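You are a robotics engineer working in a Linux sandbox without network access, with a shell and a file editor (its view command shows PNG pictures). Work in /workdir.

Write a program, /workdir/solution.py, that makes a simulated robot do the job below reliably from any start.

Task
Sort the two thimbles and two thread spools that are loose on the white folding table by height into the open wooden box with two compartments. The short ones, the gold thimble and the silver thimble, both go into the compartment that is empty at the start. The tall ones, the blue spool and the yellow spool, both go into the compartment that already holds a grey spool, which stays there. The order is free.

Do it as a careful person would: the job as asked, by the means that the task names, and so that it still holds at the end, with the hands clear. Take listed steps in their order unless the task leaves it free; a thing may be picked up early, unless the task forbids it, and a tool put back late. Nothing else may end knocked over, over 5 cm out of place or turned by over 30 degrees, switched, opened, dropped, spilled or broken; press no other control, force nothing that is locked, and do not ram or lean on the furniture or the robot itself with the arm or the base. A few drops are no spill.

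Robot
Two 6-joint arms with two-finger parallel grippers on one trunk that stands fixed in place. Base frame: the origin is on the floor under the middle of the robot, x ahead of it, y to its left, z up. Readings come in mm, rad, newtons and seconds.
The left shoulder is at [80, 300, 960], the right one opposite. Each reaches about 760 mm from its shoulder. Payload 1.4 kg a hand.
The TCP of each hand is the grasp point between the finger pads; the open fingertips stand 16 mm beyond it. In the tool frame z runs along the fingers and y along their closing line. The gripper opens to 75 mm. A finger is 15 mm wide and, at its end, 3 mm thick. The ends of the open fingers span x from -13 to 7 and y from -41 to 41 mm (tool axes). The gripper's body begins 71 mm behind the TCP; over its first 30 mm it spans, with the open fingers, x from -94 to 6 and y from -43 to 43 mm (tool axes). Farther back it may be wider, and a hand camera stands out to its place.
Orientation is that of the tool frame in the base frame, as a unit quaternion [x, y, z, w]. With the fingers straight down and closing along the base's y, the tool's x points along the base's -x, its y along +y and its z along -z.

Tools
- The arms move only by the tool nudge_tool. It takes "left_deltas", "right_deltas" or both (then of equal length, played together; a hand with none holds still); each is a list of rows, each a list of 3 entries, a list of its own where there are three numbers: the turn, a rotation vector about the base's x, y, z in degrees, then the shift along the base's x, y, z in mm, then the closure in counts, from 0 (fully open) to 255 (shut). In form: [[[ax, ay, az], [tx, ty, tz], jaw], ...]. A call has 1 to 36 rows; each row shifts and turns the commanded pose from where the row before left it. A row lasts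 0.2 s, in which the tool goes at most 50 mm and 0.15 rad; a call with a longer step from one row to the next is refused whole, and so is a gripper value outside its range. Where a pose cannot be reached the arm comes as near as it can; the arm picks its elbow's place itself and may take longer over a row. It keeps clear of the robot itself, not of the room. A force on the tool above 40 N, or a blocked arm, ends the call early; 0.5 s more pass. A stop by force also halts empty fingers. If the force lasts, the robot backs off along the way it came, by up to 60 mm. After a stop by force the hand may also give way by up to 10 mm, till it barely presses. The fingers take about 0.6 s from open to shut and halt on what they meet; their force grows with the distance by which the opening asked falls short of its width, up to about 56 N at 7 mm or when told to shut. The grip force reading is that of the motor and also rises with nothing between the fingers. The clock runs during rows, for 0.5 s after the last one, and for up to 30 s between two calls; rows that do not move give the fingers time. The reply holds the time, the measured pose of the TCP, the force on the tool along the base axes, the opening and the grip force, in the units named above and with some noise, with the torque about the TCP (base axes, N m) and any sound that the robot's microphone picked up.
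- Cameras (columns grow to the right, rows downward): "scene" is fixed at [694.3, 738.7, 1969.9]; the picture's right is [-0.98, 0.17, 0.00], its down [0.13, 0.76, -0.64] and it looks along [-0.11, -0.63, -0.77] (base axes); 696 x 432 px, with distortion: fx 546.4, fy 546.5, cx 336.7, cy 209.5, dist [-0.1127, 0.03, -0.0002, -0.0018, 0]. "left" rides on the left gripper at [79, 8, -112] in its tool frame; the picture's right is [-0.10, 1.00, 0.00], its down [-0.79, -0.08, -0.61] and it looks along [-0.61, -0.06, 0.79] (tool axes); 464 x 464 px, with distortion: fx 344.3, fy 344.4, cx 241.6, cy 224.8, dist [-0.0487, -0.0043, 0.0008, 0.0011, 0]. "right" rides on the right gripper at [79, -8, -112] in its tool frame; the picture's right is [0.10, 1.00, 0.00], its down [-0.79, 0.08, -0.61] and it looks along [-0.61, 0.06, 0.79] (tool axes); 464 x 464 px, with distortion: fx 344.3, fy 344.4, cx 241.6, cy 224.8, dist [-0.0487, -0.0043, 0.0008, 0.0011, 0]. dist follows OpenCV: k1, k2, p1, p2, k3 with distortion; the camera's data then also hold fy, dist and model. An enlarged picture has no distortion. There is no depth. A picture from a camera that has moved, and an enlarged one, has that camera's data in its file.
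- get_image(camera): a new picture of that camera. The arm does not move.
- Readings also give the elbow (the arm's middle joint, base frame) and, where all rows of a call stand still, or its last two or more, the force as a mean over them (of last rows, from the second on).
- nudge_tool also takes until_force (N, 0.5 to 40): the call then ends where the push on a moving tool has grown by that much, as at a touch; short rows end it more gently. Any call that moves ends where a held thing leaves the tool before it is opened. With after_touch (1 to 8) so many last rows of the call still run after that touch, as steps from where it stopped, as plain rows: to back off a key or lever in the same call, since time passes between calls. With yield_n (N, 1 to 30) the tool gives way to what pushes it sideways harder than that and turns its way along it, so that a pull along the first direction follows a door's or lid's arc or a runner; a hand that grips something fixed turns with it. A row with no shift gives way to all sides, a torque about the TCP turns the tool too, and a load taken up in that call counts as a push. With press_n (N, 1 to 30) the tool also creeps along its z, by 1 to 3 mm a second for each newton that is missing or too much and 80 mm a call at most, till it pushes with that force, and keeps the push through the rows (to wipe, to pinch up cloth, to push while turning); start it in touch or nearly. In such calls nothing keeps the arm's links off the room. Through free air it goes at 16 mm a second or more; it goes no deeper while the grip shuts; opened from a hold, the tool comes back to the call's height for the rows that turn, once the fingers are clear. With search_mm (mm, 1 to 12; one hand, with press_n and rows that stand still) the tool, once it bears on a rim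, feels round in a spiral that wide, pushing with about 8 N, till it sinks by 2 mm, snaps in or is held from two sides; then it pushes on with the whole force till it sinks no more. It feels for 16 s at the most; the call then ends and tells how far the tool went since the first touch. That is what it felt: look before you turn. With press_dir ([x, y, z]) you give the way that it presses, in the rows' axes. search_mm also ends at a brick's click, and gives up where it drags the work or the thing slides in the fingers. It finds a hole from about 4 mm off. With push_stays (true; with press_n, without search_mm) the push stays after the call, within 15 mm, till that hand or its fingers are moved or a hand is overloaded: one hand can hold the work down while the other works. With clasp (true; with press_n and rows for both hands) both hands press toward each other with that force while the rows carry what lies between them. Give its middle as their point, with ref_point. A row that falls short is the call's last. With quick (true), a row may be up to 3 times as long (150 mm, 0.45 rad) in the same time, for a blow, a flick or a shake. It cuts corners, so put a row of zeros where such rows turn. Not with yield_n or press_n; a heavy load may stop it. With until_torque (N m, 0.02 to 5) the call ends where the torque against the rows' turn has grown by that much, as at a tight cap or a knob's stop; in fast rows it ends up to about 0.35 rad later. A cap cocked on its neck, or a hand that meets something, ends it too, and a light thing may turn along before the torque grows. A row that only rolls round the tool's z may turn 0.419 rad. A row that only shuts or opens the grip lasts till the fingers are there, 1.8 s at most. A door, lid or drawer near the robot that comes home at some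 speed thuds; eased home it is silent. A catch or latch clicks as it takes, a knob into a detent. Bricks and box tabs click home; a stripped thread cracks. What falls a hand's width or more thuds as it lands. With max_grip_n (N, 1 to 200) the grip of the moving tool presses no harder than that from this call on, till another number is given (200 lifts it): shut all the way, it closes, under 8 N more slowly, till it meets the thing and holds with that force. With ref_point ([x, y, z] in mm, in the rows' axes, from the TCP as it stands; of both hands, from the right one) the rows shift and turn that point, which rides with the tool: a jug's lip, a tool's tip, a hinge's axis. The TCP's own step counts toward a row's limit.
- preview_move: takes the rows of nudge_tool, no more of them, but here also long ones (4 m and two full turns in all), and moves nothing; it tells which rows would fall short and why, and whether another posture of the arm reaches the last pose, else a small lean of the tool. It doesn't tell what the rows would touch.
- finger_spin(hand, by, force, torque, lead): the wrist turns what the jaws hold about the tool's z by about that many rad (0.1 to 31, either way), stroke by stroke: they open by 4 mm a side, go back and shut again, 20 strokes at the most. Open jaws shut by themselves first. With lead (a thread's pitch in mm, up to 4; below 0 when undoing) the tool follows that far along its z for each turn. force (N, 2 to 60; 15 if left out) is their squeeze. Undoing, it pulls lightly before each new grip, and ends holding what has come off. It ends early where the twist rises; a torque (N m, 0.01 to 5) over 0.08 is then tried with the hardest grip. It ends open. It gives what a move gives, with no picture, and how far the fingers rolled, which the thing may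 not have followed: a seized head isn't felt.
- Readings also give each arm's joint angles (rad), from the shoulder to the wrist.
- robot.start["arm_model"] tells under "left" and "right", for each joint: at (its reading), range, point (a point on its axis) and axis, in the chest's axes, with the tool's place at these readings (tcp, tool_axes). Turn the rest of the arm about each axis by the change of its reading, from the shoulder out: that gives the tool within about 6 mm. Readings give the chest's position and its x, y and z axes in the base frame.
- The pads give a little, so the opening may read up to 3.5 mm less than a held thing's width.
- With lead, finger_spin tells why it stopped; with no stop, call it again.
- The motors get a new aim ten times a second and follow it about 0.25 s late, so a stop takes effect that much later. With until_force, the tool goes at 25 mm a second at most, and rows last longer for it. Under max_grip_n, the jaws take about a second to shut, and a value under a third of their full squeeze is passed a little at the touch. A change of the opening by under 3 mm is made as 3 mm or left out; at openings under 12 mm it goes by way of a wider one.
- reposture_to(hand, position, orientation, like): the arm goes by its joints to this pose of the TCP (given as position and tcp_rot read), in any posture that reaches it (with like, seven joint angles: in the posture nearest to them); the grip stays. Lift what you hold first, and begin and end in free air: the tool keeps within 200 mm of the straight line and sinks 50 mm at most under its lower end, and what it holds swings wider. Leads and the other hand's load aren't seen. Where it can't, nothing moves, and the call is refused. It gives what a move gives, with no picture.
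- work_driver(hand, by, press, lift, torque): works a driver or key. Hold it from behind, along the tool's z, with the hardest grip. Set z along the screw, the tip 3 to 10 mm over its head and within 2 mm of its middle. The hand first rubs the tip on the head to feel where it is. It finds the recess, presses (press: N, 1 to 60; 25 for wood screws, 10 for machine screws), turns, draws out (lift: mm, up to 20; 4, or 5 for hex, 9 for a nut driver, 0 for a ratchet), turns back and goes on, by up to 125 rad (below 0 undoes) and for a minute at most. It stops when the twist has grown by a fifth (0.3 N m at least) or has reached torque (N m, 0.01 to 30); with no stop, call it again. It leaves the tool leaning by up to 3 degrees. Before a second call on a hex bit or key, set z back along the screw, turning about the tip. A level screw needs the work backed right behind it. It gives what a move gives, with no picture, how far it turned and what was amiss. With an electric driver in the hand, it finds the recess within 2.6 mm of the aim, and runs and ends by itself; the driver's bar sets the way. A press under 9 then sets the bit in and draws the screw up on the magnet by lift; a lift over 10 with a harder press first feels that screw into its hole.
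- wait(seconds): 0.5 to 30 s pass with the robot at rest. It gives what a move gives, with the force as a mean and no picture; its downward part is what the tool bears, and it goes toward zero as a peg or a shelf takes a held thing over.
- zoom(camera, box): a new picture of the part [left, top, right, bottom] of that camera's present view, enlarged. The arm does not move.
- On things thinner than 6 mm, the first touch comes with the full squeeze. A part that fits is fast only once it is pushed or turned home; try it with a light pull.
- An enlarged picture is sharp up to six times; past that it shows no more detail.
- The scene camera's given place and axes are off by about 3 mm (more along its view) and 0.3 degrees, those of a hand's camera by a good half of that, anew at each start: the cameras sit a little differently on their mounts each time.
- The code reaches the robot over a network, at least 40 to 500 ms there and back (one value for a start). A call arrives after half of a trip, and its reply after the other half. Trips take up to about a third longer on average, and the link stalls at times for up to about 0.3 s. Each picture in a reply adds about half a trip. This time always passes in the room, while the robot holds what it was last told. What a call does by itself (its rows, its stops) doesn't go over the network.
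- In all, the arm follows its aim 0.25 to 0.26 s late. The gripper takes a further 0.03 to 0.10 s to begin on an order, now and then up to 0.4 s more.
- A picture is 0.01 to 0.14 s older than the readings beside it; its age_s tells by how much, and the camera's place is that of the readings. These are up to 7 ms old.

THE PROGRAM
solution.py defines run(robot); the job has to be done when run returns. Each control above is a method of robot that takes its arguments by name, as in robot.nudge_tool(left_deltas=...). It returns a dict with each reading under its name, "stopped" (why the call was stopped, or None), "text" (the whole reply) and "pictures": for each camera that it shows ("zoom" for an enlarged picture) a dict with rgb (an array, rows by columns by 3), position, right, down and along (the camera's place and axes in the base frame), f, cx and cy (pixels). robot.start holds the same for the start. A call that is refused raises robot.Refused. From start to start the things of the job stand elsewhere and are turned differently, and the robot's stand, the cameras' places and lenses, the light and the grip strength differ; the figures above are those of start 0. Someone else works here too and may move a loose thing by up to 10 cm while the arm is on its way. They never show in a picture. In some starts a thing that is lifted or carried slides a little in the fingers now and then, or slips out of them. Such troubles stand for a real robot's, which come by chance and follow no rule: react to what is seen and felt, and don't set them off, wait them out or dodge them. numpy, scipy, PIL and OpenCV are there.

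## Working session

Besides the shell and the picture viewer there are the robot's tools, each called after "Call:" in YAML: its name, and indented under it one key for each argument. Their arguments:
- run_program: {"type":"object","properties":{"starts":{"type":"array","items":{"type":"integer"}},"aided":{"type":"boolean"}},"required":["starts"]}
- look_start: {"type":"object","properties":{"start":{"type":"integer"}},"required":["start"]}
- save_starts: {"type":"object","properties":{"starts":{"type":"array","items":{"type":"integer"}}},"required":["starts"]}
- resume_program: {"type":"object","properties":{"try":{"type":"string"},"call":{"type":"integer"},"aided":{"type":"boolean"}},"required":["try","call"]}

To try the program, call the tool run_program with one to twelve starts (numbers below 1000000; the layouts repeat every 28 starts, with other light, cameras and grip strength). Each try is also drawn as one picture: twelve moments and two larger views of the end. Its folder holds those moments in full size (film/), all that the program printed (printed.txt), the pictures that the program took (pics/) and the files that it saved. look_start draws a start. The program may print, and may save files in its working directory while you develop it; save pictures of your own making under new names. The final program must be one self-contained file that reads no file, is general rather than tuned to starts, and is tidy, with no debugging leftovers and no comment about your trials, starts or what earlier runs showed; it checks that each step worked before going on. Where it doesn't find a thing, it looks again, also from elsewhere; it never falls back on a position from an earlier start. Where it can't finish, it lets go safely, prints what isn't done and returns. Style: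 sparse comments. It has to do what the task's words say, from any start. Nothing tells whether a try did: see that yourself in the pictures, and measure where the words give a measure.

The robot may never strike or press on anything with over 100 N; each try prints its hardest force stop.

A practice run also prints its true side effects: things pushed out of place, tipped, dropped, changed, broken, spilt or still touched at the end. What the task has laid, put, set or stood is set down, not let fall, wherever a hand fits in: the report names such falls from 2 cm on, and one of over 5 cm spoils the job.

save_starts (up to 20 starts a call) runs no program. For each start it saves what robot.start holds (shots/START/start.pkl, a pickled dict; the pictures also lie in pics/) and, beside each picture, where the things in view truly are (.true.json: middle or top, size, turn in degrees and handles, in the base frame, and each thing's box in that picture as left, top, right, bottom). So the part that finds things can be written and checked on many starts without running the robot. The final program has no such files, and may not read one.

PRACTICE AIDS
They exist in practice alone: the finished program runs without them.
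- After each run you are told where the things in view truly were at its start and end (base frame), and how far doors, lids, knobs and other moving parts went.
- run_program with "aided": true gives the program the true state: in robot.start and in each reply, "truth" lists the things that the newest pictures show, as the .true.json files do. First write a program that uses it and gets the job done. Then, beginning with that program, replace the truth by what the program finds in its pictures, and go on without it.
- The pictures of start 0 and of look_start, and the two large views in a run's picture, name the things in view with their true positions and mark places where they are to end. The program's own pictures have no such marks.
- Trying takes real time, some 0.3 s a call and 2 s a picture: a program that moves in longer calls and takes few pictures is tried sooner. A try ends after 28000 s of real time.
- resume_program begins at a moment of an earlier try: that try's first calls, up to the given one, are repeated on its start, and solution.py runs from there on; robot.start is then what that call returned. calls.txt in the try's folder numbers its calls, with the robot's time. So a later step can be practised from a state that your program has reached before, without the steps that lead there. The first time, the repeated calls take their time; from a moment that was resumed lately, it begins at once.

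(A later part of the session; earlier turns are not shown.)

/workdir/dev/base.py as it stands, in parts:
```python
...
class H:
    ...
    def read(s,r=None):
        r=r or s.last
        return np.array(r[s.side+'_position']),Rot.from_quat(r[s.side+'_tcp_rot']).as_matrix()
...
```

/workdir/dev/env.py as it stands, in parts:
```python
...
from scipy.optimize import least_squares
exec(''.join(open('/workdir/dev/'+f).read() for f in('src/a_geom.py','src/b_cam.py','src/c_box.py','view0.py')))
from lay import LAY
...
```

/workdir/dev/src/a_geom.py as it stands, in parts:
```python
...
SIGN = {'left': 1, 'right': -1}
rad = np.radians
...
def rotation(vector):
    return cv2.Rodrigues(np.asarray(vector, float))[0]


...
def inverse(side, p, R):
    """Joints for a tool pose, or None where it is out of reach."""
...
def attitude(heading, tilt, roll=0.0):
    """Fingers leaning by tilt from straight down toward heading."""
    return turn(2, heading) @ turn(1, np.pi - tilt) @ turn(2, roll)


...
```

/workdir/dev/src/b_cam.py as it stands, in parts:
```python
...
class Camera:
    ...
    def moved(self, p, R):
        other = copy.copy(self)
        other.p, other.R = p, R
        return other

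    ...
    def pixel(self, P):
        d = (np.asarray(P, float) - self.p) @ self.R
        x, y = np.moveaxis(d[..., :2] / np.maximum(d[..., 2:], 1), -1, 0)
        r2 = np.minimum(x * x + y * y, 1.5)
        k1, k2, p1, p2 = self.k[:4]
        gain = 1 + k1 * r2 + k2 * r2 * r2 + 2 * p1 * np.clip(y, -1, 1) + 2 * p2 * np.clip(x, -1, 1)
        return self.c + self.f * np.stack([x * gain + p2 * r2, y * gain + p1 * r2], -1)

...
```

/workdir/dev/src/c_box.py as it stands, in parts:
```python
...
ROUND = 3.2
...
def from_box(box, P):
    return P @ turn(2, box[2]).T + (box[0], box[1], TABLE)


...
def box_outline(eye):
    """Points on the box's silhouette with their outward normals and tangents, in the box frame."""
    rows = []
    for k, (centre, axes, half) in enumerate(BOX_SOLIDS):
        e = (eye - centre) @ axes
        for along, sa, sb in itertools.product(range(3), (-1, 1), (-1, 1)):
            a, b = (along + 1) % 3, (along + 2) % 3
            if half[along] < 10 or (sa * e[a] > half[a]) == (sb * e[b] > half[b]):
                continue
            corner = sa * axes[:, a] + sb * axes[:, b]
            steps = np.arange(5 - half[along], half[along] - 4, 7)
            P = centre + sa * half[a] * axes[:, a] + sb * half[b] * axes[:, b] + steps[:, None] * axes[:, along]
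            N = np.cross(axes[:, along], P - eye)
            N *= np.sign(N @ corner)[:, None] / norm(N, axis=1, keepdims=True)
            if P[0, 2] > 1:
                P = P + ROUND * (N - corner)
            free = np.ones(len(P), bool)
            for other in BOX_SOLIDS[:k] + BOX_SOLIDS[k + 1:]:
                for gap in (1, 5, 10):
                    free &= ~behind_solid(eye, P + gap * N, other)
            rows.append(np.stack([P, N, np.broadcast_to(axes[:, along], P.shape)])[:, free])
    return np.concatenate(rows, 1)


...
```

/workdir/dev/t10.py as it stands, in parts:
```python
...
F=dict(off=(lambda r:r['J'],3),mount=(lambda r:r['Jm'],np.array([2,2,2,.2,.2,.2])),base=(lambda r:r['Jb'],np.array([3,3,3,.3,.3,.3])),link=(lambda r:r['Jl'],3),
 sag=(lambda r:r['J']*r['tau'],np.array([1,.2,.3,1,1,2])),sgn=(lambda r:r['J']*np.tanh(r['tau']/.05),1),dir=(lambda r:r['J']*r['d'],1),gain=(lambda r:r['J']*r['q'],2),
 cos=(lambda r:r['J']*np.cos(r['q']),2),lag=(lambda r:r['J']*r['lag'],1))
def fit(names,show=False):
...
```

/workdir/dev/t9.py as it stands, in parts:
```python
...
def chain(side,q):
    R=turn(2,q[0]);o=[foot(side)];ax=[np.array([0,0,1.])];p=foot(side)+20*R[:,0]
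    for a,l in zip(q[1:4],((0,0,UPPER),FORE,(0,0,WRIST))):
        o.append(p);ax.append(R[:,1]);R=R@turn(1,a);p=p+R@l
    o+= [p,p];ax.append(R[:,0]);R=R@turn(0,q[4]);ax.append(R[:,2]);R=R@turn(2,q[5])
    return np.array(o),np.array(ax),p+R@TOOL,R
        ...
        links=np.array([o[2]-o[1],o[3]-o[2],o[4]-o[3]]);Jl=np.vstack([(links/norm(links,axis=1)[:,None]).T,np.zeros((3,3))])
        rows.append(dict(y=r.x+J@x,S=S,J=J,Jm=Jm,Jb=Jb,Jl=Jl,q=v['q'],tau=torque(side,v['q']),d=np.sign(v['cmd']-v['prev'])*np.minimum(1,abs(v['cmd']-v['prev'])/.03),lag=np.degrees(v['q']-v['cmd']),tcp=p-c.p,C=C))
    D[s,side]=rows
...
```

```bash
cd /workdir/dev && python - <<'E'
exec(open('t10.py').read().split("if __name__")[0])
fit(['off','mount','base'],show=12)
for a in ('sag','sgn','dir','gain','cos','link','lag'): fit(['off','mount','base',a])
fit(['off','mount','base','gain','sag','dir'],show=18)
E
```

```text
(3, 'left') 13 1.8 [18.6   4.26 -8.48 -0.05 -0.73  0.  ]
(3, 'right') 13 1.93 [ 0.21  3.29 -7.93 -0.24 -1.15  0.  ]
(2, 'left') 15 1.33 [ 4.31  1.37 -1.47  0.3  -0.88  0.  ]
(2, 'right') 15 2.37 [-17.04   8.91   0.41  -0.57   0.15  -0.  ]
(8, 'left') 14 2.3 [-9.93  2.94  0.1   0.29 -0.22 -0.  ]
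(8, 'right') 11 1.35 [-11.02  -1.95  -5.3   -0.29  -0.55  -0.  ]
(13, 'left') 15 1.56 [-7.29  3.71 -6.58  0.21 -0.58 -0.  ]
(13, 'right') 14 1.49 [ 4.79 -0.43 -4.14 -0.5  -1.01 -0.  ]
(18, 'left') 15 1.57 [ 6.05  1.12 -6.58  0.39 -0.59  0.01]
(18, 'right') 15 1.73 [ 3.44 -1.24 -2.57 -0.23 -0.21 -0.  ]
(25, 'left') 14 2.02 [10.46 -2.94 -9.87  0.27 -1.16  0.01]
(25, 'right') 14 1.15 [ 6.63  0.59 -7.34  0.   -0.46  0.  ]
['off', 'mount', 'base'] 1.76 4409
['off', 'mount', 'base', 'sag'] 1.62 4126
['off', 'mount', 'base', 'sgn'] 1.71 4366
['off', 'mount', 'base', 'dir'] 1.51 4073
['off', 'mount', 'base', 'gain'] 1.58 4171
['off', 'mount', 'base', 'cos'] 1.64 4306
['off', 'mount', 'base', 'link'] 1.7 4283
['off', 'mount', 'base', 'lag'] 1.57 4179
(3, 'left') 13 1.03 [ 0.07  1.24  1.4   0.86 -0.53 -0.26  0.    0.03  0.28  0.54 -0.32 -0.38 -0.18 -0.04 -0.04 -0.13 -0.13 -0.05]
(3, 'right') 13 1.25 [ 0.33 -0.09  0.04 -0.2   0.09 -0.07  0.    0.11  0.06 -0.42  0.65 -0.29 -0.15 -0.03 -0.01 -0.2  -0.1  -0.11]
(2, 'left') 15 0.94 [ 0.08 -0.91  0.06  0.27  0.2  -0.05  0.    0.15  0.21 -0.36  1.6  -0.14 -0.09  0.12  0.17 -0.04 -0.04  0.01]
(2, 'right') 15 1.97 [ 1.6   0.07 -0.16 -0.63  0.39 -0.2   0.    0.18 -0.03 -1.02 -0.22 -0.87 -0.15 -0.02 -0.07 -0.1  -0.11 -0.03]
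(8, 'left') 14 1.87 [ 0.17  0.06 -0.61  0.   -0.57 -0.4   0.   -0.11 -0.11  0.73 -0.38  0.38 -0.13 -0.01 -0.04  0.12 -0.06  0.08]
(8, 'right') 11 0.86 [ 0.32  0.29  0.59  0.56 -0.18 -0.24  0.    0.12 -0.01  0.53  0.09  0.45 -0.11 -0.02  0.02  0.02 -0.01 -0.09]
(13, 'left') 15 1.04 [ 0.51  0.33 -0.23 -0.37 -0.28 -0.13  0.    0.03  0.   -0.41  0.99  0.45 -0.13 -0.04 -0.06 -0.07 -0.05 -0.03]
(13, 'right') 14 1.06 [ 0.38  0.19  0.55  0.25  0.07 -0.17  0.    0.11  0.12 -0.05  0.49  0.   -0.15  0.02  0.04  0.   -0.16 -0.03]
(18, 'left') 15 1.23 [ 0.47  0.26  0.03 -0.18  0.33  0.13  0.    0.03  0.23 -0.18  1.98 -0.12 -0.08 -0.03  0.03  0.06 -0.03 -0.06]
(18, 'right') 15 1.36 [ 0.52 -0.58  0.1   0.27  0.16  0.16  0.    0.09  0.07  0.21  0.73  0.38 -0.17 -0.    0.01 -0.06 -0.03 -0.05]
(25, 'left') 14 1.71 [ 0.09  2.04  0.52  0.5   0.15 -0.13  0.   -0.21  0.03  0.35  0.57 -0.84 -0.13  0.01 -0.   -0.02 -0.12 -0.04]
(25, 'right') 14 0.62 [ 0.24  1.02  0.38  0.44 -0.36 -0.54  0.   -0.03  0.02  0.77  0.01 -0.47 -0.11 -0.06  0.01 -0.   -0.1  -0.  ]
['off', 'mount', 'base', 'gain', 'sag', 'dir'] 1.32 3939
```

View /tmp/cal_13_left.png

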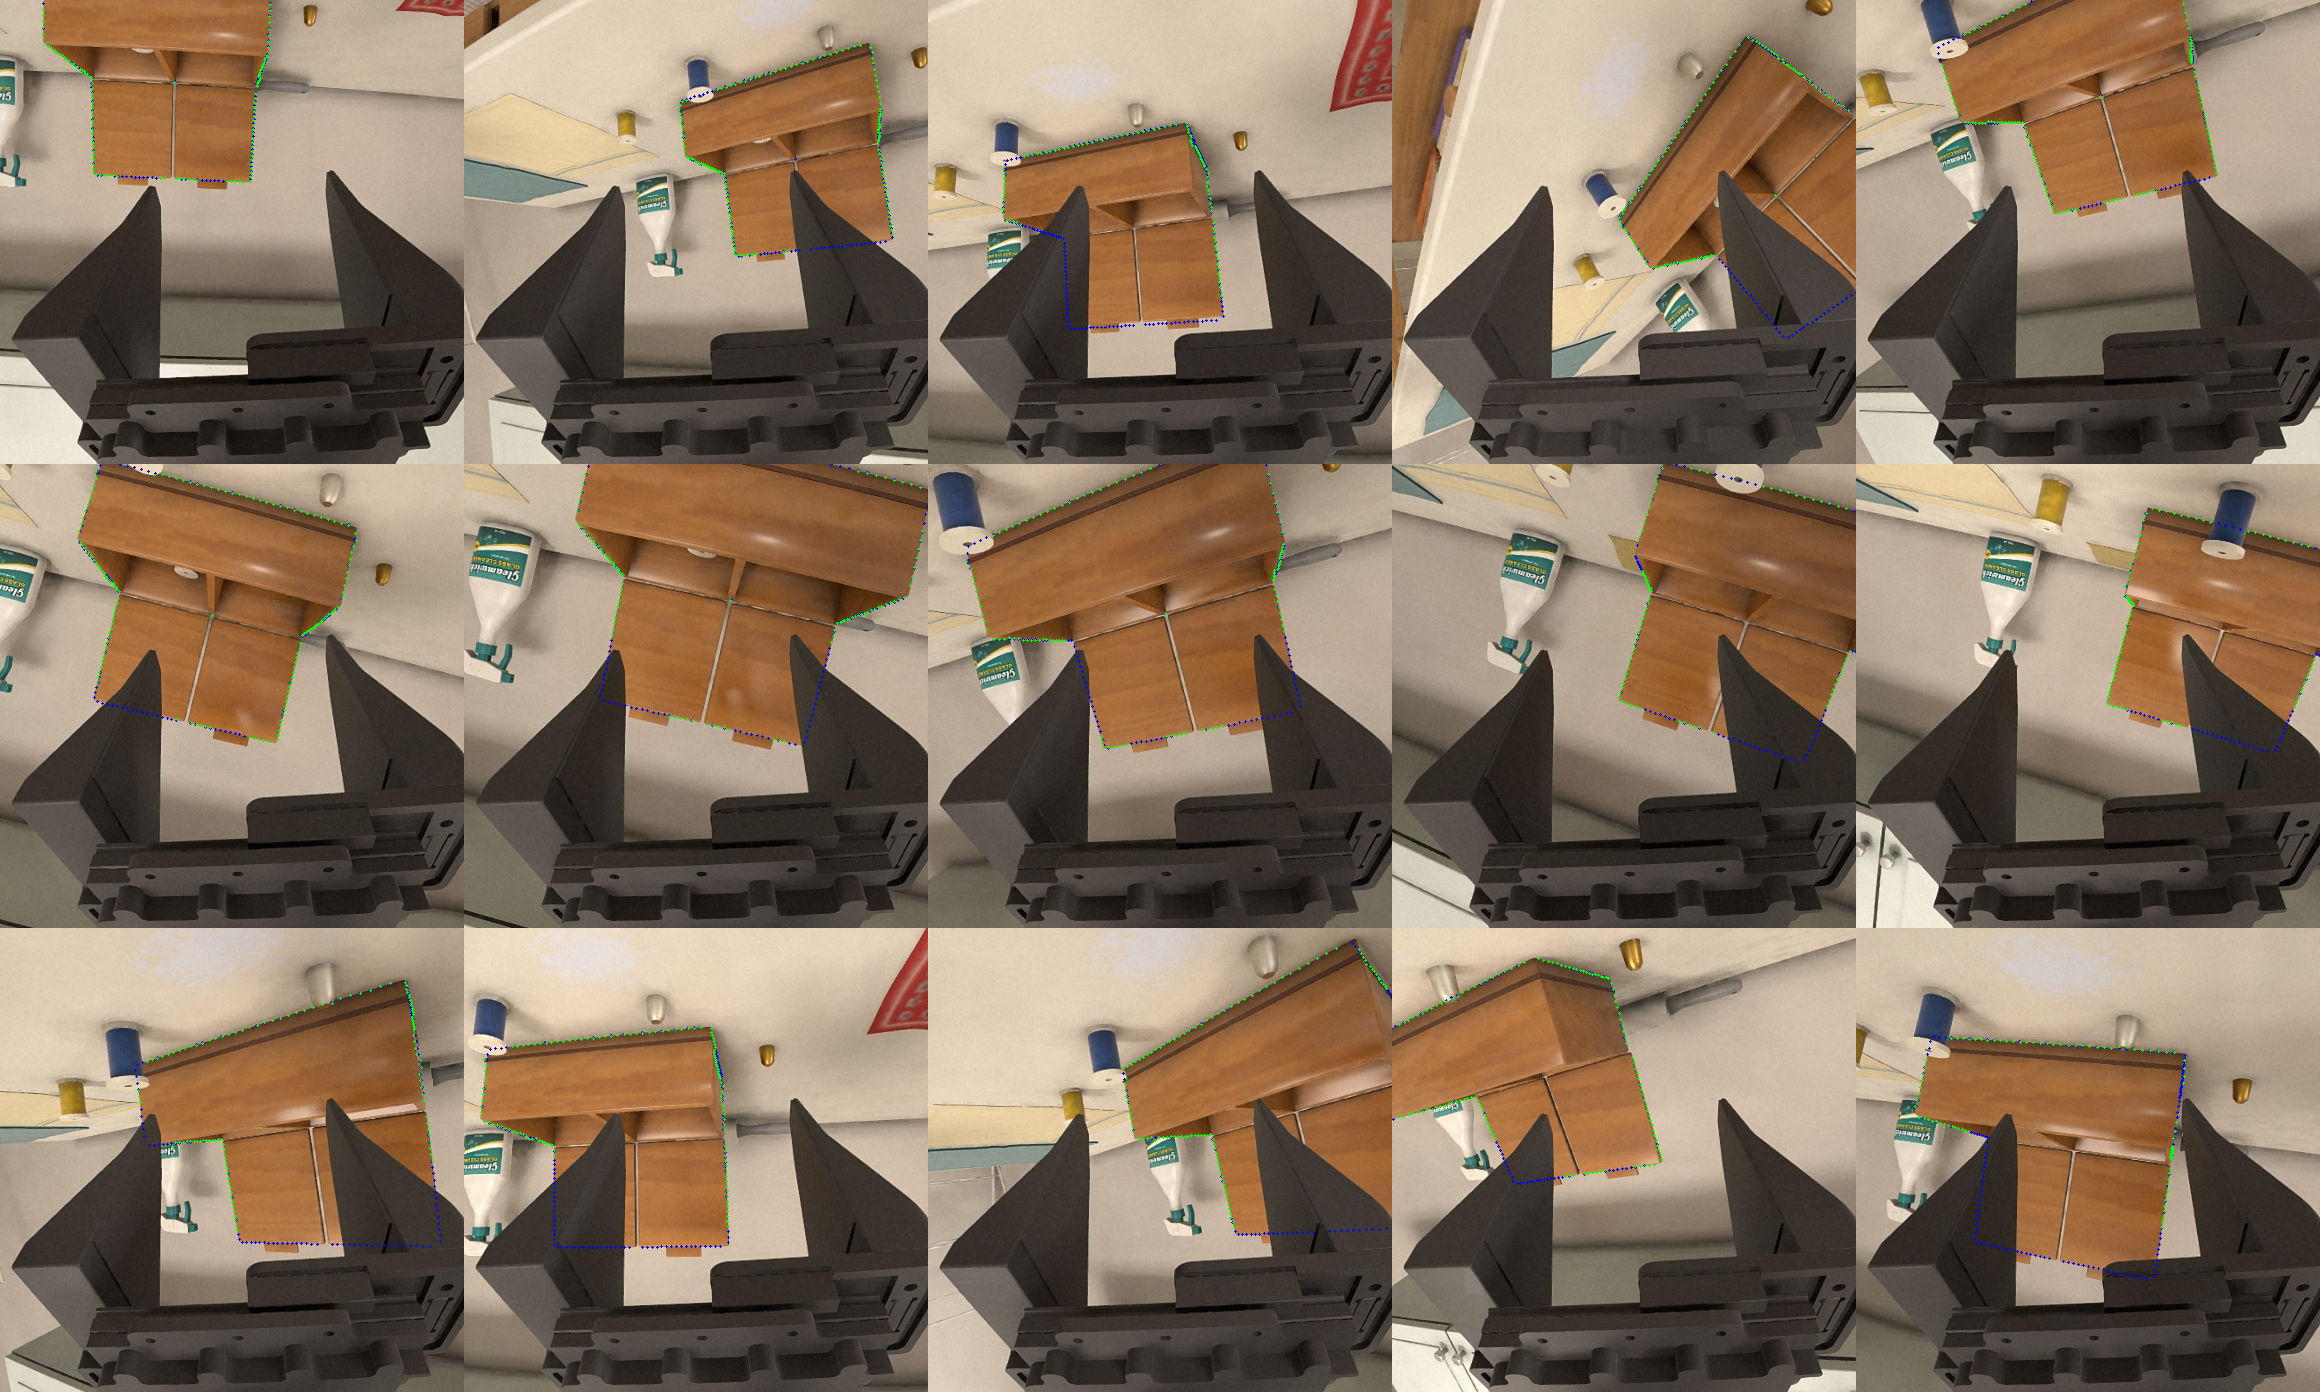

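```bash
cd /workdir/dev && python - <<'E'
exec(open('t10.py').read().split("if __name__")[0])
F['toolw']=(lambda r:r['Jm'],np.array([20,20,20,4,4,4]))
F['toolt']=(lambda r:r['Jm'],np.array([20,20,20,.2,.2,.2]))
F['baset']=(lambda r:r['Jb'][:,:3],np.array([20,20,20]))
F['azdir']=(lambda r:r['J'][:,:1]*r['d'][0],.3)
fit(['off','azdir','mount','baset'],show=False)
fit(['off','azdir','toolt'])
fit(['off','azdir','toolw'])
fit(['azdir','toolw'])
fit(['azdir','toolw','baset'])
fit(['off','azdir','toolw','baset'])
for a in ('sag','sgn','dir','gain','cos','link','lag','base'): fit(['off','azdir','toolt',a])
for a in ('sag','sgn','dir','gain','cos','link','lag','base'): fit(['off','azdir','mount','baset',a])
fit(['azdir','off','toolt','baset'],show=1)
E
```

```text
['off', 'azdir', 'mount', 'baset'] 1.79 4399
['off', 'azdir', 'toolt'] 2.24 6186
['off', 'azdir', 'toolw'] 2.23 6211
['azdir', 'toolw'] 4.87 24658
['azdir', 'toolw', 'baset'] 3.97 16912
['off', 'azdir', 'toolw', 'baset'] 1.78 4563
['off', 'azdir', 'toolt', 'sag'] 1.88 4949
['off', 'azdir', 'toolt', 'sgn'] 2.16 5981
['off', 'azdir', 'toolt', 'dir'] 2.01 5681
['off', 'azdir', 'toolt', 'gain'] 1.78 4752
['off', 'azdir', 'toolt', 'cos'] 1.89 5062
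['off', 'azdir', 'toolt', 'link'] 1.91 4958
['off', 'azdir', 'toolt', 'lag'] 2.01 5631
['off', 'azdir', 'toolt', 'base'] 1.61 4095
['off', 'azdir', 'mount', 'baset', 'sag'] 1.67 4181
['off', 'azdir', 'mount', 'baset', 'sgn'] 1.72 4317
['off', 'azdir', 'mount', 'baset', 'dir'] 1.67 4461
['off', 'azdir', 'mount', 'baset', 'gain'] 1.57 4060
['off', 'azdir', 'mount', 'baset', 'cos'] 1.66 4243
['off', 'azdir', 'mount', 'baset', 'link'] 1.7 4213
['off', 'azdir', 'mount', 'baset', 'lag'] 1.68 4420
['off', 'azdir', 'mount', 'baset', 'base'] 1.6 3898
(3, 'left') 13 1.58 [  0.15   0.05  -0.96   5.71   1.51   1.72   2.75  -5.02  -5.59  -0.28  -0.1    0.01  20.26   7.11 -12.82]
(3, 'right') 13 2.0 [-0.   -0.1  -0.53  0.53  0.99 -3.44  1.49 -2.49 -4.67 -0.17 -0.39 -0.01 -0.56  5.5  -7.3 ]
(2, 'left') 15 1.52 [ 0.25  0.61  0.15  0.99  0.71 -1.3   4.08 -1.44 -2.06 -0.16 -0.28 -0.01  5.86  2.88  1.55]
(2, 'right') 15 2.38 [ -0.35  -0.68   0.59  -4.41   0.9   -3.05   2.69  -4.95  -4.51  -0.45  -0.38  -0.01 -18.83  12.33  -3.56]
(8, 'left') 14 2.31 [ -0.15  -0.81   1.48  -3.69  -0.27  -1.31   1.71   0.77   2.63   0.26  -0.18  -0.01 -11.95   1.63   3.21]
(8, 'right') 11 1.33 [ -0.28   0.15  -1.18  -1.7    0.12   0.73   0.67   4.4   -4.14   0.38  -0.21   0.   -13.06  -1.77  -7.97]
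(13, 'left') 15 1.42 [-0.39  0.61 -1.71 -1.04 -0.58 -2.83  5.95 -0.3  -6.96  0.04 -0.27 -0.01 -9.6   4.45 -5.78]
(13, 'right') 14 1.8 [-0.53  0.27  0.18  1.26 -0.79  1.74  2.25 -1.95 -0.88 -0.1  -0.31  0.01  2.3   0.7  -0.97]
(18, 'left') 15 1.67 [ 0.51 -0.31 -0.73  2.75  1.59 -0.59  0.84 -0.52 -2.83 -0.28 -0.71 -0.    7.39  2.03 -9.02]
(18, 'right') 15 1.51 [ 0.04 -0.07 -0.21  1.15  0.44  2.89  3.2   0.22 -2.42 -0.06 -0.15  0.01  3.67 -2.46 -5.32]
(25, 'left') 14 2.13 [ 0.36  0.33 -0.98  3.59 -0.21 -0.61  1.61 -0.66  0.9  -0.16 -0.4  -0.   10.38 -1.68 -6.85]
(25, 'right') 14 1.18 [-0.04  0.09 -0.49  2.89  0.27 -2.7   0.39  0.98 -0.34  0.18 -0.27 -0.01  8.4   1.38 -7.07]
['azdir', 'off', 'toolt', 'baset'] 1.78 4486
```

```bash
cd /workdir/dev && python - <<'E'
s=open('t9.py').read()
s=s.replace("        rows.append(dict(","""        lid=(P[:,2]>86.5);ex=np.eye(3)
        G=[lid[:,None]*ex[0],(lid*(P[:,2]-87)/150)[:,None]*ex[0],(P[:,2]>232)[:,None]*ex[2],(lid*np.sign(P[:,1])*(P[:,2]<232))[:,None]*ex[1],
           (~lid*np.sign(P[:,0])*(abs(P[:,0])>71))[:,None]*ex[0],(~lid*np.sign(P[:,1])*(abs(P[:,1])>126))[:,None]*ex[1],(~lid*(P[:,2]>81))[:,None]*ex[2],(P[:,2]<1)[:,None]*ex[2]]
        cc=c.moved(c.p+r.x[:3],rotation(rad(r.x[3:]))@c.R);g=lambda P:np.sum((cc.pixel(from_box(box,P))-U)*n,1)
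        w=1/np.sqrt(1+(g(P)/.4)**2)/.8
        Jd=np.array([g(P+d)-g(P) for d in G]+[np.ones(len(P))]).T*w[:,None]
        Je=np.array([(f(r.x+d*.01)-f(r.x))/.01 for d in np.eye(6)]).T*w[:,None]
        full=np.linalg.qr(np.c_[Je,Jd,Je@(r.x+J@x)-g(P)*w],mode='r')[:15]
        o0,ax0,p0,R0=chain(side,inverse(side,np.array([397,300*SIGN[side],885.]),attitude(0,0)))
        J0=np.vstack([np.cross(ax0,p0-o0).T*np.pi/180,np.zeros((3,6))])
        Jt=np.vstack([np.cross(ax,p-o).T*np.pi/180,np.zeros((3,6))])
        rows.append(dict(full=full,J0=J0,Jt=Jt,""")
open('t9.py','w').write(s)
E
python t9.py; cat > t11.py <<'E'
import pickle,numpy as np
np.set_printoptions(precision=2,suppress=True,linewidth=200)
D=pickle.load(open('lin.pkl','rb'))
N=np.array([.4,.4,.4,.05,.05,.05])
for rows in D.values():
    for r in rows:
        A=r['full'];Je=A[:,:6];L=np.linalg.cholesky(np.linalg.inv(np.eye(len(A))+(Je*N)@(Je*N).T)).T;r['W']=L@A
F=dict(off=(lambda r:r['J'],np.array([1,1,1,3,2,3])),off0=(lambda r:r['J']-r['J0'],np.array([1,1,1,3,2,3])),jt=(lambda r:r['Jt'],1.),j0=(lambda r:r['J0'],1.),
 mount=(lambda r:r['Jm'],np.array([2,2,2,.2,.2,.2])),base=(lambda r:r['Jb'],np.array([3,3,3,.3,.3,.3])),baset=(lambda r:r['Jb'][:,:3],10),baset3=(lambda r:r['Jb'][:,:3],3),link=(lambda r:r['Jl'],2),
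 sag=(lambda r:r['J']*r['tau'],np.array([1,.2,.3,1,1,2])),sgn=(lambda r:r['J']*np.tanh(r['tau']/.05),.3),dir=(lambda r:r['J']*r['d'],.2),gain=(lambda r:r['J']*r['q'],.5),
 cos=(lambda r:r['J']*np.cos(r['q']),.5),sin=(lambda r:r['J']*np.sin(r['q']),.5),lag=(lambda r:r['J']*r['lag'],.3),azdir=(lambda r:r['J'][:,:1]*r['d'][0],.1),
 sagc=(lambda r:(r['J']*r['tau']).sum(1,keepdims=True),.1))
def cols(names,r): return np.hstack([F[a][0](r)*F[a][1] for a in names]) if names else np.zeros((6,0))
def sigs(names,r): return np.concatenate([np.broadcast_to(F[a][1],F[a][0](r).shape[1]) for a in names]+[[]])
def fit(per,com,show=False):
    r0=D[3,'left'][0];nc=cols(com,r0).shape[1]+9;npn=cols(per,r0).shape[1];n=nc+npn*len(D)
    A=[];Y=[];G=[]
    for i,(k,rows) in enumerate(D.items()):
        for r in rows:
            W=r['W'];a=np.zeros((len(W),n));a[:,:9]=W[:,6:15]*2;a[:,9:nc]=W[:,:6]@cols(com,r);a[:,nc+i*npn:nc+(i+1)*npn]=W[:,:6]@cols(per,r);A.append(a);Y.append(W[:,15])
    w=np.ones(len(A))
    for it in range(4):
        a=np.vstack([x*k for x,k in zip(A,w)]);y=np.concatenate([x*k for x,k in zip(Y,w)]);H=a.T@a+np.eye(n);x=np.linalg.solve(H,a.T@y)
        c=np.array([np.sum((yy-aa@x)**2) for aa,yy in zip(A,Y)]);w=1/np.sqrt(1+c/30)
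    print(per,com,'med chi2',np.median(c).round(1),'score',round(np.sum(30*np.log(1+c/30))+x@x+np.linalg.slogdet(H)[1]))
    if show:
        print(' dims',x[:9]*2);print(' common',x[9:nc]*sigs(com,r0))
        X=x[nc:].reshape(len(D),-1)*sigs(per,r0)
        if show>1:
            for k,xx in zip(D,X): print(k,xx)
        print(' rms',np.sqrt((X**2).mean(0)))
if __name__=='__main__':
    fit(['off','mount'],['dir'])
    fit(['off0','mount'],['dir'])
    fit(['off0','mount','baset3'],['dir'],1)
    fit(['off','mount','baset'],['dir'],1)
    fit(['off','mount','jt'],['dir'],1)
    for a in('sag','sgn','gain','lag','link','base','mount'): fit(['off0','mount','baset3'],['dir',a],1)
    for a in('sag','sgn','gain','lag','link','dir','jt','j0','cos','sin'): fit(['off0','mount','baset3',a],['dir','sag'])
E
python t11.py
```

```text
['off', 'mount'] ['dir'] med chi2 18.0 score 4163
['off0', 'mount'] ['dir'] med chi2 9.7 score 2962
['off0', 'mount', 'baset3'] ['dir'] med chi2 9.6 score 2975
 dims [-0.71  0.34 -0.9   0.43  0.95  0.2   0.88  1.21 -0.53]
 common [-0.13 -0.03 -0.02 -0.03 -0.08 -0.06]
 rms [0.24 0.57 0.49 2.79 0.78 2.15 1.93 1.24 1.94 0.13 0.28 0.03 1.24 1.42 1.25]
['off', 'mount', 'baset'] ['dir'] med chi2 9.6 score 3069
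 dims [-0.73  0.33 -0.66  0.46  0.99  0.23  1.09  1.39 -0.54]
 common [-0.13 -0.03 -0.02 -0.03 -0.08 -0.06]
 rms [ 0.25  0.57  0.5   2.78  0.78  2.15  1.95  1.26  1.97  0.13  0.28  0.03 11.39  3.43  3.32]
['off', 'mount', 'jt'] ['dir'] med chi2 16.5 score 4049
 dims [-0.66  0.25 -2.39  0.28  1.15  0.05 -0.61 -0.09 -0.42]
 common [-0.12 -0.03 -0.01 -0.02 -0.09 -0.06]
 rms [0.48 0.72 0.33 2.07 0.82 2.18 2.29 1.17 5.1  0.1  0.26 0.03 0.31 0.33 0.61 0.47 0.76 0.22]
['off0', 'mount', 'baset3'] ['dir', 'sag'] med chi2 9.0 score 2907
 dims [-0.48  0.41 -2.87  0.31  0.84  0.13 -1.13 -0.62 -0.42]
 common [-0.12 -0.04 -0.02 -0.03 -0.06 -0.06  0.    0.04  0.01  0.21  0.89  1.69]
 rms [0.23 0.44 0.37 2.78 0.78 2.15 1.86 1.18 1.66 0.12 0.26 0.03 0.9  1.18 1.77]
['off0', 'mount', 'baset3'] ['dir', 'sgn'] med chi2 9.5 score 2973
 dims [-0.64  0.32 -1.12  0.53  1.02  0.28  0.57  0.82 -0.55]
 common [-0.13 -0.03 -0.02 -0.03 -0.07 -0.05  0.    0.12 -0.08  0.27  0.04  0.16]
 rms [0.24 0.44 0.42 2.76 0.78 2.15 2.03 1.23 1.85 0.13 0.3  0.03 1.03 1.47 1.36]
['off0', 'mount', 'baset3'] ['dir', 'gain'] med chi2 8.6 score 2890
 dims [-0.27  0.35 -1.63  0.7   1.    0.48 -0.34 -0.14 -0.44]
 common [-0.13 -0.04 -0.02 -0.03 -0.07 -0.04  0.27  0.41  0.01 -0.09 -0.12 -0.12]
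 rms [0.29 0.59 0.47 2.82 0.79 2.15 1.86 1.2  1.74 0.13 0.24 0.03 2.   1.44 1.47]
['off0', 'mount', 'baset3'] ['dir', 'lag'] med chi2 8.9 score 2973
 dims [-0.71  0.32 -0.92  0.43  0.95  0.2   0.85  1.18 -0.53]
 common [-0.11  0.02 -0.02 -0.04 -0.04 -0.07  0.15  0.07  0.01 -0.01  0.12 -0.03]
 rms [0.26 0.54 0.47 2.79 0.8  2.15 2.02 1.23 1.96 0.14 0.28 0.03 1.23 1.44 1.28]
['off0', 'mount', 'baset3'] ['dir', 'link'] med chi2 9.5 score 2972
 dims [-0.94  0.36 -0.75  0.17  0.84 -0.07  1.31  1.81 -0.53]
 common [-0.13 -0.03 -0.02 -0.03 -0.08 -0.06 -0.2  -0.97 -0.8 ]
 rms [0.24 0.63 0.54 2.79 0.79 2.15 1.81 1.21 1.82 0.13 0.28 0.03 1.45 1.05 1.18]
['off0', 'mount', 'baset3'] ['dir', 'base'] med chi2 6.9 score 2757
 dims [-0.95 -0.44  0.43  0.16  0.96 -0.08  1.85  2.37 -0.37]
 common [-0.14 -0.03 -0.01 -0.03 -0.1  -0.05 -2.07 -0.23 -5.49  0.06 -0.96  0.01]
 rms [0.26 1.13 0.51 2.76 0.83 2.16 1.44 1.17 1.81 0.15 0.19 0.03 0.82 1.2  1.2 ]
['off0', 'mount', 'baset3'] ['dir', 'mount'] med chi2 9.3 score 2955
 dims [-0.67  0.33 -1.    0.48  0.96  0.24  0.72  0.99 -0.54]
 common [-0.13 -0.03 -0.02 -0.03 -0.08 -0.06  1.78 -0.62 -1.   -0.07 -0.28 -0.  ]
 rms [0.24 0.58 0.49 2.79 0.8  2.15 1.31 1.17 1.63 0.12 0.15 0.03 1.2  1.36 1.28]
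['off0', 'mount', 'baset3', 'sag'] ['dir', 'sag'] med chi2 8.3 score 2984
['off0', 'mount', 'baset3', 'sgn'] ['dir', 'sag'] med chi2 8.1 score 2924
['off0', 'mount', 'baset3', 'gain'] ['dir', 'sag'] med chi2 7.7 score 2962
['off0', 'mount', 'baset3', 'lag'] ['dir', 'sag'] med chi2 7.4 score 3004
['off0', 'mount', 'baset3', 'link'] ['dir', 'sag'] med chi2 8.6 score 2909
['off0', 'mount', 'baset3', 'dir'] ['dir', 'sag'] med chi2 8.2 score 3044
['off0', 'mount', 'baset3', 'jt'] ['dir', 'sag'] med chi2 8.1 score 2970
['off0', 'mount', 'baset3', 'j0'] ['dir', 'sag'] med chi2 8.8 score 2957
['off0', 'mount', 'baset3', 'cos'] ['dir', 'sag'] med chi2 8.0 score 2927
['off0', 'mount', 'baset3', 'sin'] ['dir', 'sag'] med chi2 7.7 score 2922
```

```bash
cd /workdir/dev && cat > t12.py <<'E'
exec(open('t11.py').read().split("if __name__")[0])
for k,rows in D.items():
    for r in rows: r['sg']=1 if k[1]=='left' else -1
F['mounts']=(lambda r:r['Jm']*r['sg'],np.array([2,2,2,.2,.2,.2]))
F['offs']=(lambda r:(r['J']-r['J0'])*r['sg'],1.)
F['offc']=(lambda r:r['J'],1.)
F['sag']=(lambda r:r['J']*r['tau'],np.array([1,.3,.5,2,2,2]))
F['sgn']=(lambda r:r['J']*np.tanh(r['tau']/.05),.6)
per=['off0','mount']
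b=['dir','mount','mounts','off0','baset3']
fit(per,b,1)
for a in(['sag'],['sgn'],['sag','sgn'],['gain'],['base'],['link'],['sag','sgn','base'],['sag','sgn','link','gain']): fit(per,b+a,1)
E
python t12.py
```

```text
['off0', 'mount'] ['dir', 'mount', 'mounts', 'off0', 'baset3'] med chi2 9.3 score 2963
 dims [-0.72  0.38 -0.54  0.4   0.96  0.16  1.27  1.63 -0.52]
 common [-0.13 -0.02 -0.02 -0.03 -0.08 -0.06  1.68 -0.46 -1.   -0.06 -0.28  0.01  0.2   0.42  0.12 -0.07 -0.01  0.28  0.04  0.48 -0.22  0.43  0.35 -0.63 -0.93  0.07  1.03]
 rms [0.25 0.25 0.39 2.74 0.7  2.08 1.6  0.93 1.27 0.11 0.15 0.06]
['off0', 'mount'] ['dir', 'mount', 'mounts', 'off0', 'baset3', 'sag'] med chi2 8.7 score 2886
 dims [-0.56  0.48 -1.38  0.2   0.77  0.05  0.43  1.06 -0.37]
 common [-0.12 -0.03 -0.02 -0.03 -0.06 -0.05  1.73 -0.32  0.85 -0.04 -0.28  0.    0.19 -0.19  0.04 -0.1   0.    0.14  0.05 -0.58  0.44  0.33  0.33 -0.63 -0.99  0.15  4.11  0.    0.05 -0.01  0.22  1.2   1.71]
 rms [0.22 0.24 0.34 2.76 0.7  2.05 1.55 0.85 1.26 0.1  0.15 0.05]
['off0', 'mount'] ['dir', 'mount', 'mounts', 'off0', 'baset3', 'sgn'] med chi2 9.6 score 2963
 dims [-0.67  0.38 -0.45  0.47  0.99  0.22  1.3   1.6  -0.53]
 common [-0.13 -0.02 -0.02 -0.03 -0.07 -0.04  1.92 -0.39 -0.51 -0.06 -0.32  0.01  0.18  0.5   0.1  -0.06 -0.    0.28  0.04  0.48 -0.1   0.23  0.34 -0.63 -0.84  0.02  1.2   0.   -0.05 -0.02  0.19  0.04  0.19]
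 rms [0.25 0.25 0.38 2.75 0.7  2.09 1.58 0.93 1.27 0.12 0.15 0.06]
['off0', 'mount'] ['dir', 'mount', 'mounts', 'off0', 'baset3', 'sag', 'sgn'] med chi2 8.7 score 2890
 dims [-0.58  0.49 -1.07  0.21  0.77  0.05  0.73  1.36 -0.36]
 common [-0.12 -0.03 -0.02 -0.03 -0.06 -0.05  1.71 -0.3   0.94 -0.04 -0.29  0.    0.2  -0.2   0.02 -0.1   0.    0.13  0.05 -0.19  0.42  0.17  0.33 -0.63 -0.7   0.13  1.93  0.    0.05 -0.01  0.23  0.51  0.12
  0.   -0.46  0.04  0.18  0.07  0.12]
 rms [0.22 0.24 0.34 2.76 0.71 2.05 1.55 0.85 1.27 0.1  0.15 0.06]
['off0', 'mount'] ['dir', 'mount', 'mounts', 'off0', 'baset3', 'gain'] med chi2 8.5 score 2861
 dims [-0.48  0.41 -0.75  0.46  0.91  0.24  0.78  1.16 -0.41]
 common [-0.13 -0.04 -0.02 -0.03 -0.07 -0.05  1.59 -0.3   0.01 -0.04 -0.25  0.    0.14 -0.17  0.05 -0.1   0.    0.15  0.03 -0.77  0.9   0.67  0.34 -0.63 -3.5   0.11  1.86  0.29  0.37 -0.15 -0.2  -0.19 -0.09]
 rms [0.3  0.23 0.35 2.74 0.71 2.06 1.54 0.86 1.24 0.1  0.15 0.06]
['off0', 'mount'] ['dir', 'mount', 'mounts', 'off0', 'baset3', 'base'] med chi2 8.0 score 2729
 dims [-0.92 -0.43  0.15  0.18  1.   -0.08  1.55  2.07 -0.37]
 common [-0.14 -0.02 -0.01 -0.04 -0.09 -0.05  0.73 -0.66 -1.34 -0.12 -0.12  0.01  0.21  0.4   0.24  0.03  0.    0.17  0.04  1.07 -0.33  0.43  0.38 -0.61 -1.17  0.   -3.34 -1.17  0.   -3.34  0.02 -1.02  0.  ]
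 rms [0.27 0.26 0.37 2.7  0.74 2.08 1.49 0.94 1.25 0.15 0.14 0.05]
['off0', 'mount'] ['dir', 'mount', 'mounts', 'off0', 'baset3', 'link'] med chi2 9.7 score 2948
 dims [-0.92  0.43 -0.78  0.15  0.8  -0.09  1.29  1.82 -0.5 ]
 common [-0.13 -0.03 -0.01 -0.03 -0.08 -0.06  1.53 -0.48 -1.14 -0.07 -0.28  0.01  0.25 -0.53  0.1  -0.1  -0.01  0.02  0.04  0.58 -0.39  0.48  0.36 -0.64  1.86  0.27 -0.13  0.   -1.37 -0.69]
 rms [0.21 0.25 0.37 2.73 0.71 2.03 1.66 0.92 1.25 0.11 0.15 0.06]
['off0', 'mount'] ['dir', 'mount', 'mounts', 'off0', 'baset3', 'sag', 'sgn', 'base'] med chi2 6.1 score 2587
 dims [-0.75 -0.42 -0.7  -0.06  0.84 -0.22  0.63  1.46 -0.18]
 common [-0.13 -0.03 -0.01 -0.04 -0.06 -0.05  0.79 -0.49  1.67 -0.09 -0.11  0.01  0.2  -0.14  0.15  0.02  0.02  0.04  0.05 -0.26  0.21  0.15  0.35 -0.6  -0.38  0.02 -0.81  0.    0.06 -0.    0.38  1.51 -0.
  0.    0.11  0.27  0.05  0.03  0.05 -0.38  0.02 -0.81  0.02 -1.15  0.01]
 rms [0.25 0.21 0.31 2.72 0.74 2.05 1.44 0.81 1.22 0.15 0.15 0.05]
['off0', 'mount'] ['dir', 'mount', 'mounts', 'off0', 'baset3', 'sag', 'sgn', 'link', 'gain'] med chi2 7.9 score 2831
 dims [-0.48  0.44 -0.82  0.65  1.04  0.4   0.57  0.77 -0.44]
 common [-0.13 -0.03 -0.01 -0.03 -0.07 -0.05  1.51 -0.19 -1.28 -0.03 -0.2   0.    0.2  -0.98  0.04 -0.14  0.01 -0.04  0.02 -0.59  0.31  1.09  0.33 -0.63  1.73  0.12  2.44  0.    0.12 -0.02 -0.15  1.04  0.07
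  0.   -0.84 -0.6  -0.17  0.05  0.08 -1.86 -3.94  0.09  0.62  0.02  0.41 -0.01  0.47 -0.03]
 rms [0.37 0.21 0.34 2.76 0.71 2.02 1.52 0.83 1.27 0.1  0.15 0.05]
```

```bash
cd /workdir/dev && cat > t13.py <<'E'
exec(open('t12.py').read().split("per=")[0])
F['pitch']=(lambda r:r['Jb'][:,[0,2,4]],np.array([5,5,2.]))
F['yawg']=(lambda r:r['J'][:,4:5]*r['q'][4],2.)
F['yawt']=(lambda r:r['J'][:,3:5]*r['tau'][3:5],2.)
F['pitchs']=(lambda r:r['J'][:,3:4]*np.sin(r['q'][1:4].sum()),2.)
F['shs']=(lambda r:r['J'][:,1:2]*np.sin(r['q'][1]),2.)
F['off0']=(lambda r:r['J']-r['J0'],np.array([.3,.4,.4,3,1,2.5]))
F['offm']=(lambda r:(r['J']-r['J0'])[:,1:4],1.)
F['mountx']=(lambda r:r['Jm'][:,[0,2]],2.)
def noise(t,a):
    for rows in D.values():
        for r in rows:
            N=np.array([t,t,t,a,a,a]);A=r['full'];Je=A[:,:6];M=np.eye(len(A))+(Je*N)@(Je*N).T;r['W']=np.linalg.cholesky(np.linalg.inv(M)).T@A;r['ld']=np.linalg.slogdet(M)[1]
    return sum(r['ld'] for rows in D.values() for r in rows)
per=['off0','mount']
for com in([],['azdir','pitch','offm'],['azdir','pitch','offm','yawt','mountx'],['azdir','pitch','offm','yawg','pitchs','shs','mountx'],['dir','pitch','offm','sag','sgn','mountx']):
    for t,a in((.4,.05),(.8,.1),(1.3,.15),(2,.2)):
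        ld=noise(t,a);print(t,a,round(ld),end=' ');fit(per,com,show=(t==.8))
E
python t13.py | cut -c1-220
```

```text
0.4 0.05 1043 ['off0', 'mount'] [] med chi2 16.0 score 3400
0.8 0.1 1722 ['off0', 'mount'] [] med chi2 7.8 score 2234
 dims [-0.64  0.09 -0.07  0.23  0.7   0.08  1.49  2.02 -0.36]
 common []
 rms [0.21 0.24 0.24 2.72 0.72 2.12 2.04 0.87 2.47 0.11 0.25 0.04]
1.3 0.15 2264 ['off0', 'mount'] [] med chi2 5.3 score 1709
2 0.2 2763 ['off0', 'mount'] [] med chi2 3.9 score 1387
0.4 0.05 1043 ['off0', 'mount'] ['azdir', 'pitch', 'offm'] med chi2 9.0 score 2768
0.8 0.1 1722 ['off0', 'mount'] ['azdir', 'pitch', 'offm'] med chi2 5.2 score 1965
 dims [-0.93 -0.43 -0.42 -0.13  0.77 -0.29  1.07  1.87 -0.23]
 common [-0.1  -1.76 -7.2  -0.98  0.85 -0.24  0.3 ]
 rms [0.23 0.19 0.22 2.69 0.74 2.13 1.57 0.83 2.06 0.11 0.15 0.04]
1.3 0.15 2264 ['off0', 'mount'] ['azdir', 'pitch', 'offm'] med chi2 3.8 score 1568
2 0.2 2763 ['off0', 'mount'] ['azdir', 'pitch', 'offm'] med chi2 3.1 score 1306
0.4 0.05 1043 ['off0', 'mount'] ['azdir', 'pitch', 'offm', 'yawt', 'mountx'] med chi2 8.0 score 2683
0.8 0.1 1722 ['off0', 'mount'] ['azdir', 'pitch', 'offm', 'yawt', 'mountx'] med chi2 5.1 score 1913
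 dims [-0.84 -0.52 -0.14  0.11  1.02 -0.08  1.09  1.71 -0.27]
 common [-0.12 -2.7  -6.64 -1.15  0.86 -0.02  0.15  0.22  1.6   1.03 -0.17]
 rms [0.25 0.18 0.21 2.68 0.75 2.14 1.42 0.82 1.26 0.12 0.18 0.04]
1.3 0.15 2264 ['off0', 'mount'] ['azdir', 'pitch', 'offm', 'yawt', 'mountx'] med chi2 3.6 score 1536
2 0.2 2763 ['off0', 'mount'] ['azdir', 'pitch', 'offm', 'yawt', 'mountx'] med chi2 2.8 score 1288
0.4 0.05 1043 ['off0', 'mount'] ['azdir', 'pitch', 'offm', 'yawg', 'pitchs', 'shs', 'mountx'] med chi2 7.5 score 2594
0.8 0.1 1722 ['off0', 'mount'] ['azdir', 'pitch', 'offm', 'yawg', 'pitchs', 'shs', 'mountx'] med chi2 4.4 score 1860
 dims [-0.73 -0.49 -0.38  0.06  0.95 -0.1   0.75  1.47 -0.17]
 common [-0.11 -2.36 -5.52 -1.18  0.09  0.51  0.08 -0.73  0.61  0.41  0.88  0.83]
 rms [0.22 0.18 0.2  2.69 0.74 2.14 1.42 0.77 1.24 0.1  0.17 0.03]
1.3 0.15 2264 ['off0', 'mount'] ['azdir', 'pitch', 'offm', 'yawg', 'pitchs', 'shs', 'mountx'] med chi2 3.4 score 1504
2 0.2 2763 ['off0', 'mount'] ['azdir', 'pitch', 'offm', 'yawg', 'pitchs', 'shs', 'mountx'] med chi2 2.7 score 1269
0.4 0.05 1043 ['off0', 'mount'] ['dir', 'pitch', 'offm', 'sag', 'sgn', 'mountx'] med chi2 6.1 score 2482
0.8 0.1 1722 ['off0', 'mount'] ['dir', 'pitch', 'offm', 'sag', 'sgn', 'mountx'] med chi2 4.2 score 1841
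 dims [-0.69 -0.48 -0.61 -0.    0.87 -0.15  0.55  1.33 -0.15]
 common [-0.12 -0.03 -0.01 -0.04 -0.06 -0.04 -0.57 -2.6  -1.21 -0.32  0.2   0.14  0.    0.06 -0.    0.33  1.5   0.06  0.    0.1   0.25  0.06  0.02  0.1   0.76  0.83]
 rms [0.21 0.17 0.19 2.71 0.75 2.15 1.4  0.75 1.22 0.11 0.16 0.03]
1.3 0.15 2264 ['off0', 'mount'] ['dir', 'pitch', 'offm', 'sag', 'sgn', 'mountx'] med chi2 3.1 score 1510
2 0.2 2763 ['off0', 'mount'] ['dir', 'pitch', 'offm', 'sag', 'sgn', 'mountx'] med chi2 2.5 score 1283
```

```bash
cd /workdir/dev && python - <<'E'
s=open('src/c_box.py').read()
s=s.replace("""            if P[0, 2] > 1:
                P = P + ROUND * (N - corner)
""","""            P = P + ROUND * (N - corner)
""")
open('src/c_box.py','w').write(s)
s=open('t9.py').read()
s=s.replace("(P[:,2]<1)[:,None]","(P[:,2]<3.5)[:,None]")
open('t9.py','w').write(s)
E
python t8.py >/dev/null; python t9.py; python - <<'E'
exec(open('t13.py').read().split("for com in")[0])
noise(.6,.08)
F['pitch']=(lambda r:r['Jb'][:,4:5]+r['Jb'][:,:3]@(np.array([[75,0,337.]]).T*np.pi/180),2.)
F['mountx']=(lambda r:r['Jm'][:,[0,2,4]],np.array([2,2,.2]))
F['pitchs']=(lambda r:(r['J'][:,3:4]*np.sin(r['q'][1:4].sum())),2.)
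F['shs']=(lambda r:(r['J'][:,1:2]*np.sin(r['q'][1])-r['J0'][:,1:2]*np.sin(.466)),2.)
for com in(['pitch','offm'],['pitch','offm','yawg','pitchs','shs'],['pitch','offm','yawg','pitchs','shs','azdir'],['pitch','offm','yawg','pitchs','shs','azdir','mountx'],['pitch','offm','yawg','pitchs','shs','azdir','baset3']): fit(per,com,1)
E
```

```text
['off0', 'mount'] ['pitch', 'offm'] med chi2 8.2 score 2353
 dims [-0.72 -0.27  1.54  0.56  0.78  0.4   2.62  1.7  -0.48]
 common [-0.91  0.69  0.07  0.22]
 rms [0.23 0.27 0.28 2.66 0.78 2.11 1.51 0.75 2.94 0.11 0.15 0.04]
['off0', 'mount'] ['pitch', 'offm', 'yawg', 'pitchs', 'shs'] med chi2 7.1 score 2232
 dims [-0.49 -0.31  0.47  0.65  0.89  0.5   1.24  0.35 -0.39]
 common [-1.05 -0.19  0.71  0.03 -0.49  0.71  0.47]
 rms [0.23 0.25 0.24 2.67 0.78 2.11 1.44 0.84 1.36 0.11 0.14 0.04]
['off0', 'mount'] ['pitch', 'offm', 'yawg', 'pitchs', 'shs', 'azdir'] med chi2 4.8 score 1997
 dims [-0.77 -0.31 -0.03  0.23  0.72  0.12  1.15  0.56 -0.36]
 common [-1.15  0.33  0.46 -0.03 -0.64  0.67  0.33 -0.11]
 rms [0.22 0.19 0.22 2.71 0.78 2.14 1.41 0.7  1.31 0.12 0.17 0.04]
['off0', 'mount'] ['pitch', 'offm', 'yawg', 'pitchs', 'shs', 'azdir', 'mountx'] med chi2 4.8 score 2002
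 dims [-0.74 -0.3  -0.28  0.22  0.7   0.11  0.9   0.32 -0.36]
 common [-1.14  0.32  0.49 -0.04 -0.66  0.68  0.33 -0.11  0.48  0.37 -0.07]
 rms [0.22 0.19 0.22 2.72 0.78 2.14 1.37 0.69 1.29 0.12 0.16 0.04]
['off0', 'mount'] ['pitch', 'offm', 'yawg', 'pitchs', 'shs', 'azdir', 'baset3'] med chi2 4.8 score 2006
 dims [-0.75 -0.36 -0.33  0.31  0.82  0.18  0.77  0.12 -0.37]
 common [-1.15  0.34  0.49 -0.04 -0.66  0.64  0.32 -0.11 -0.5  -0.24 -0.28]
 rms [0.23 0.19 0.21 2.72 0.78 2.13 1.42 0.61 1.35 0.12 0.17 0.04]
```

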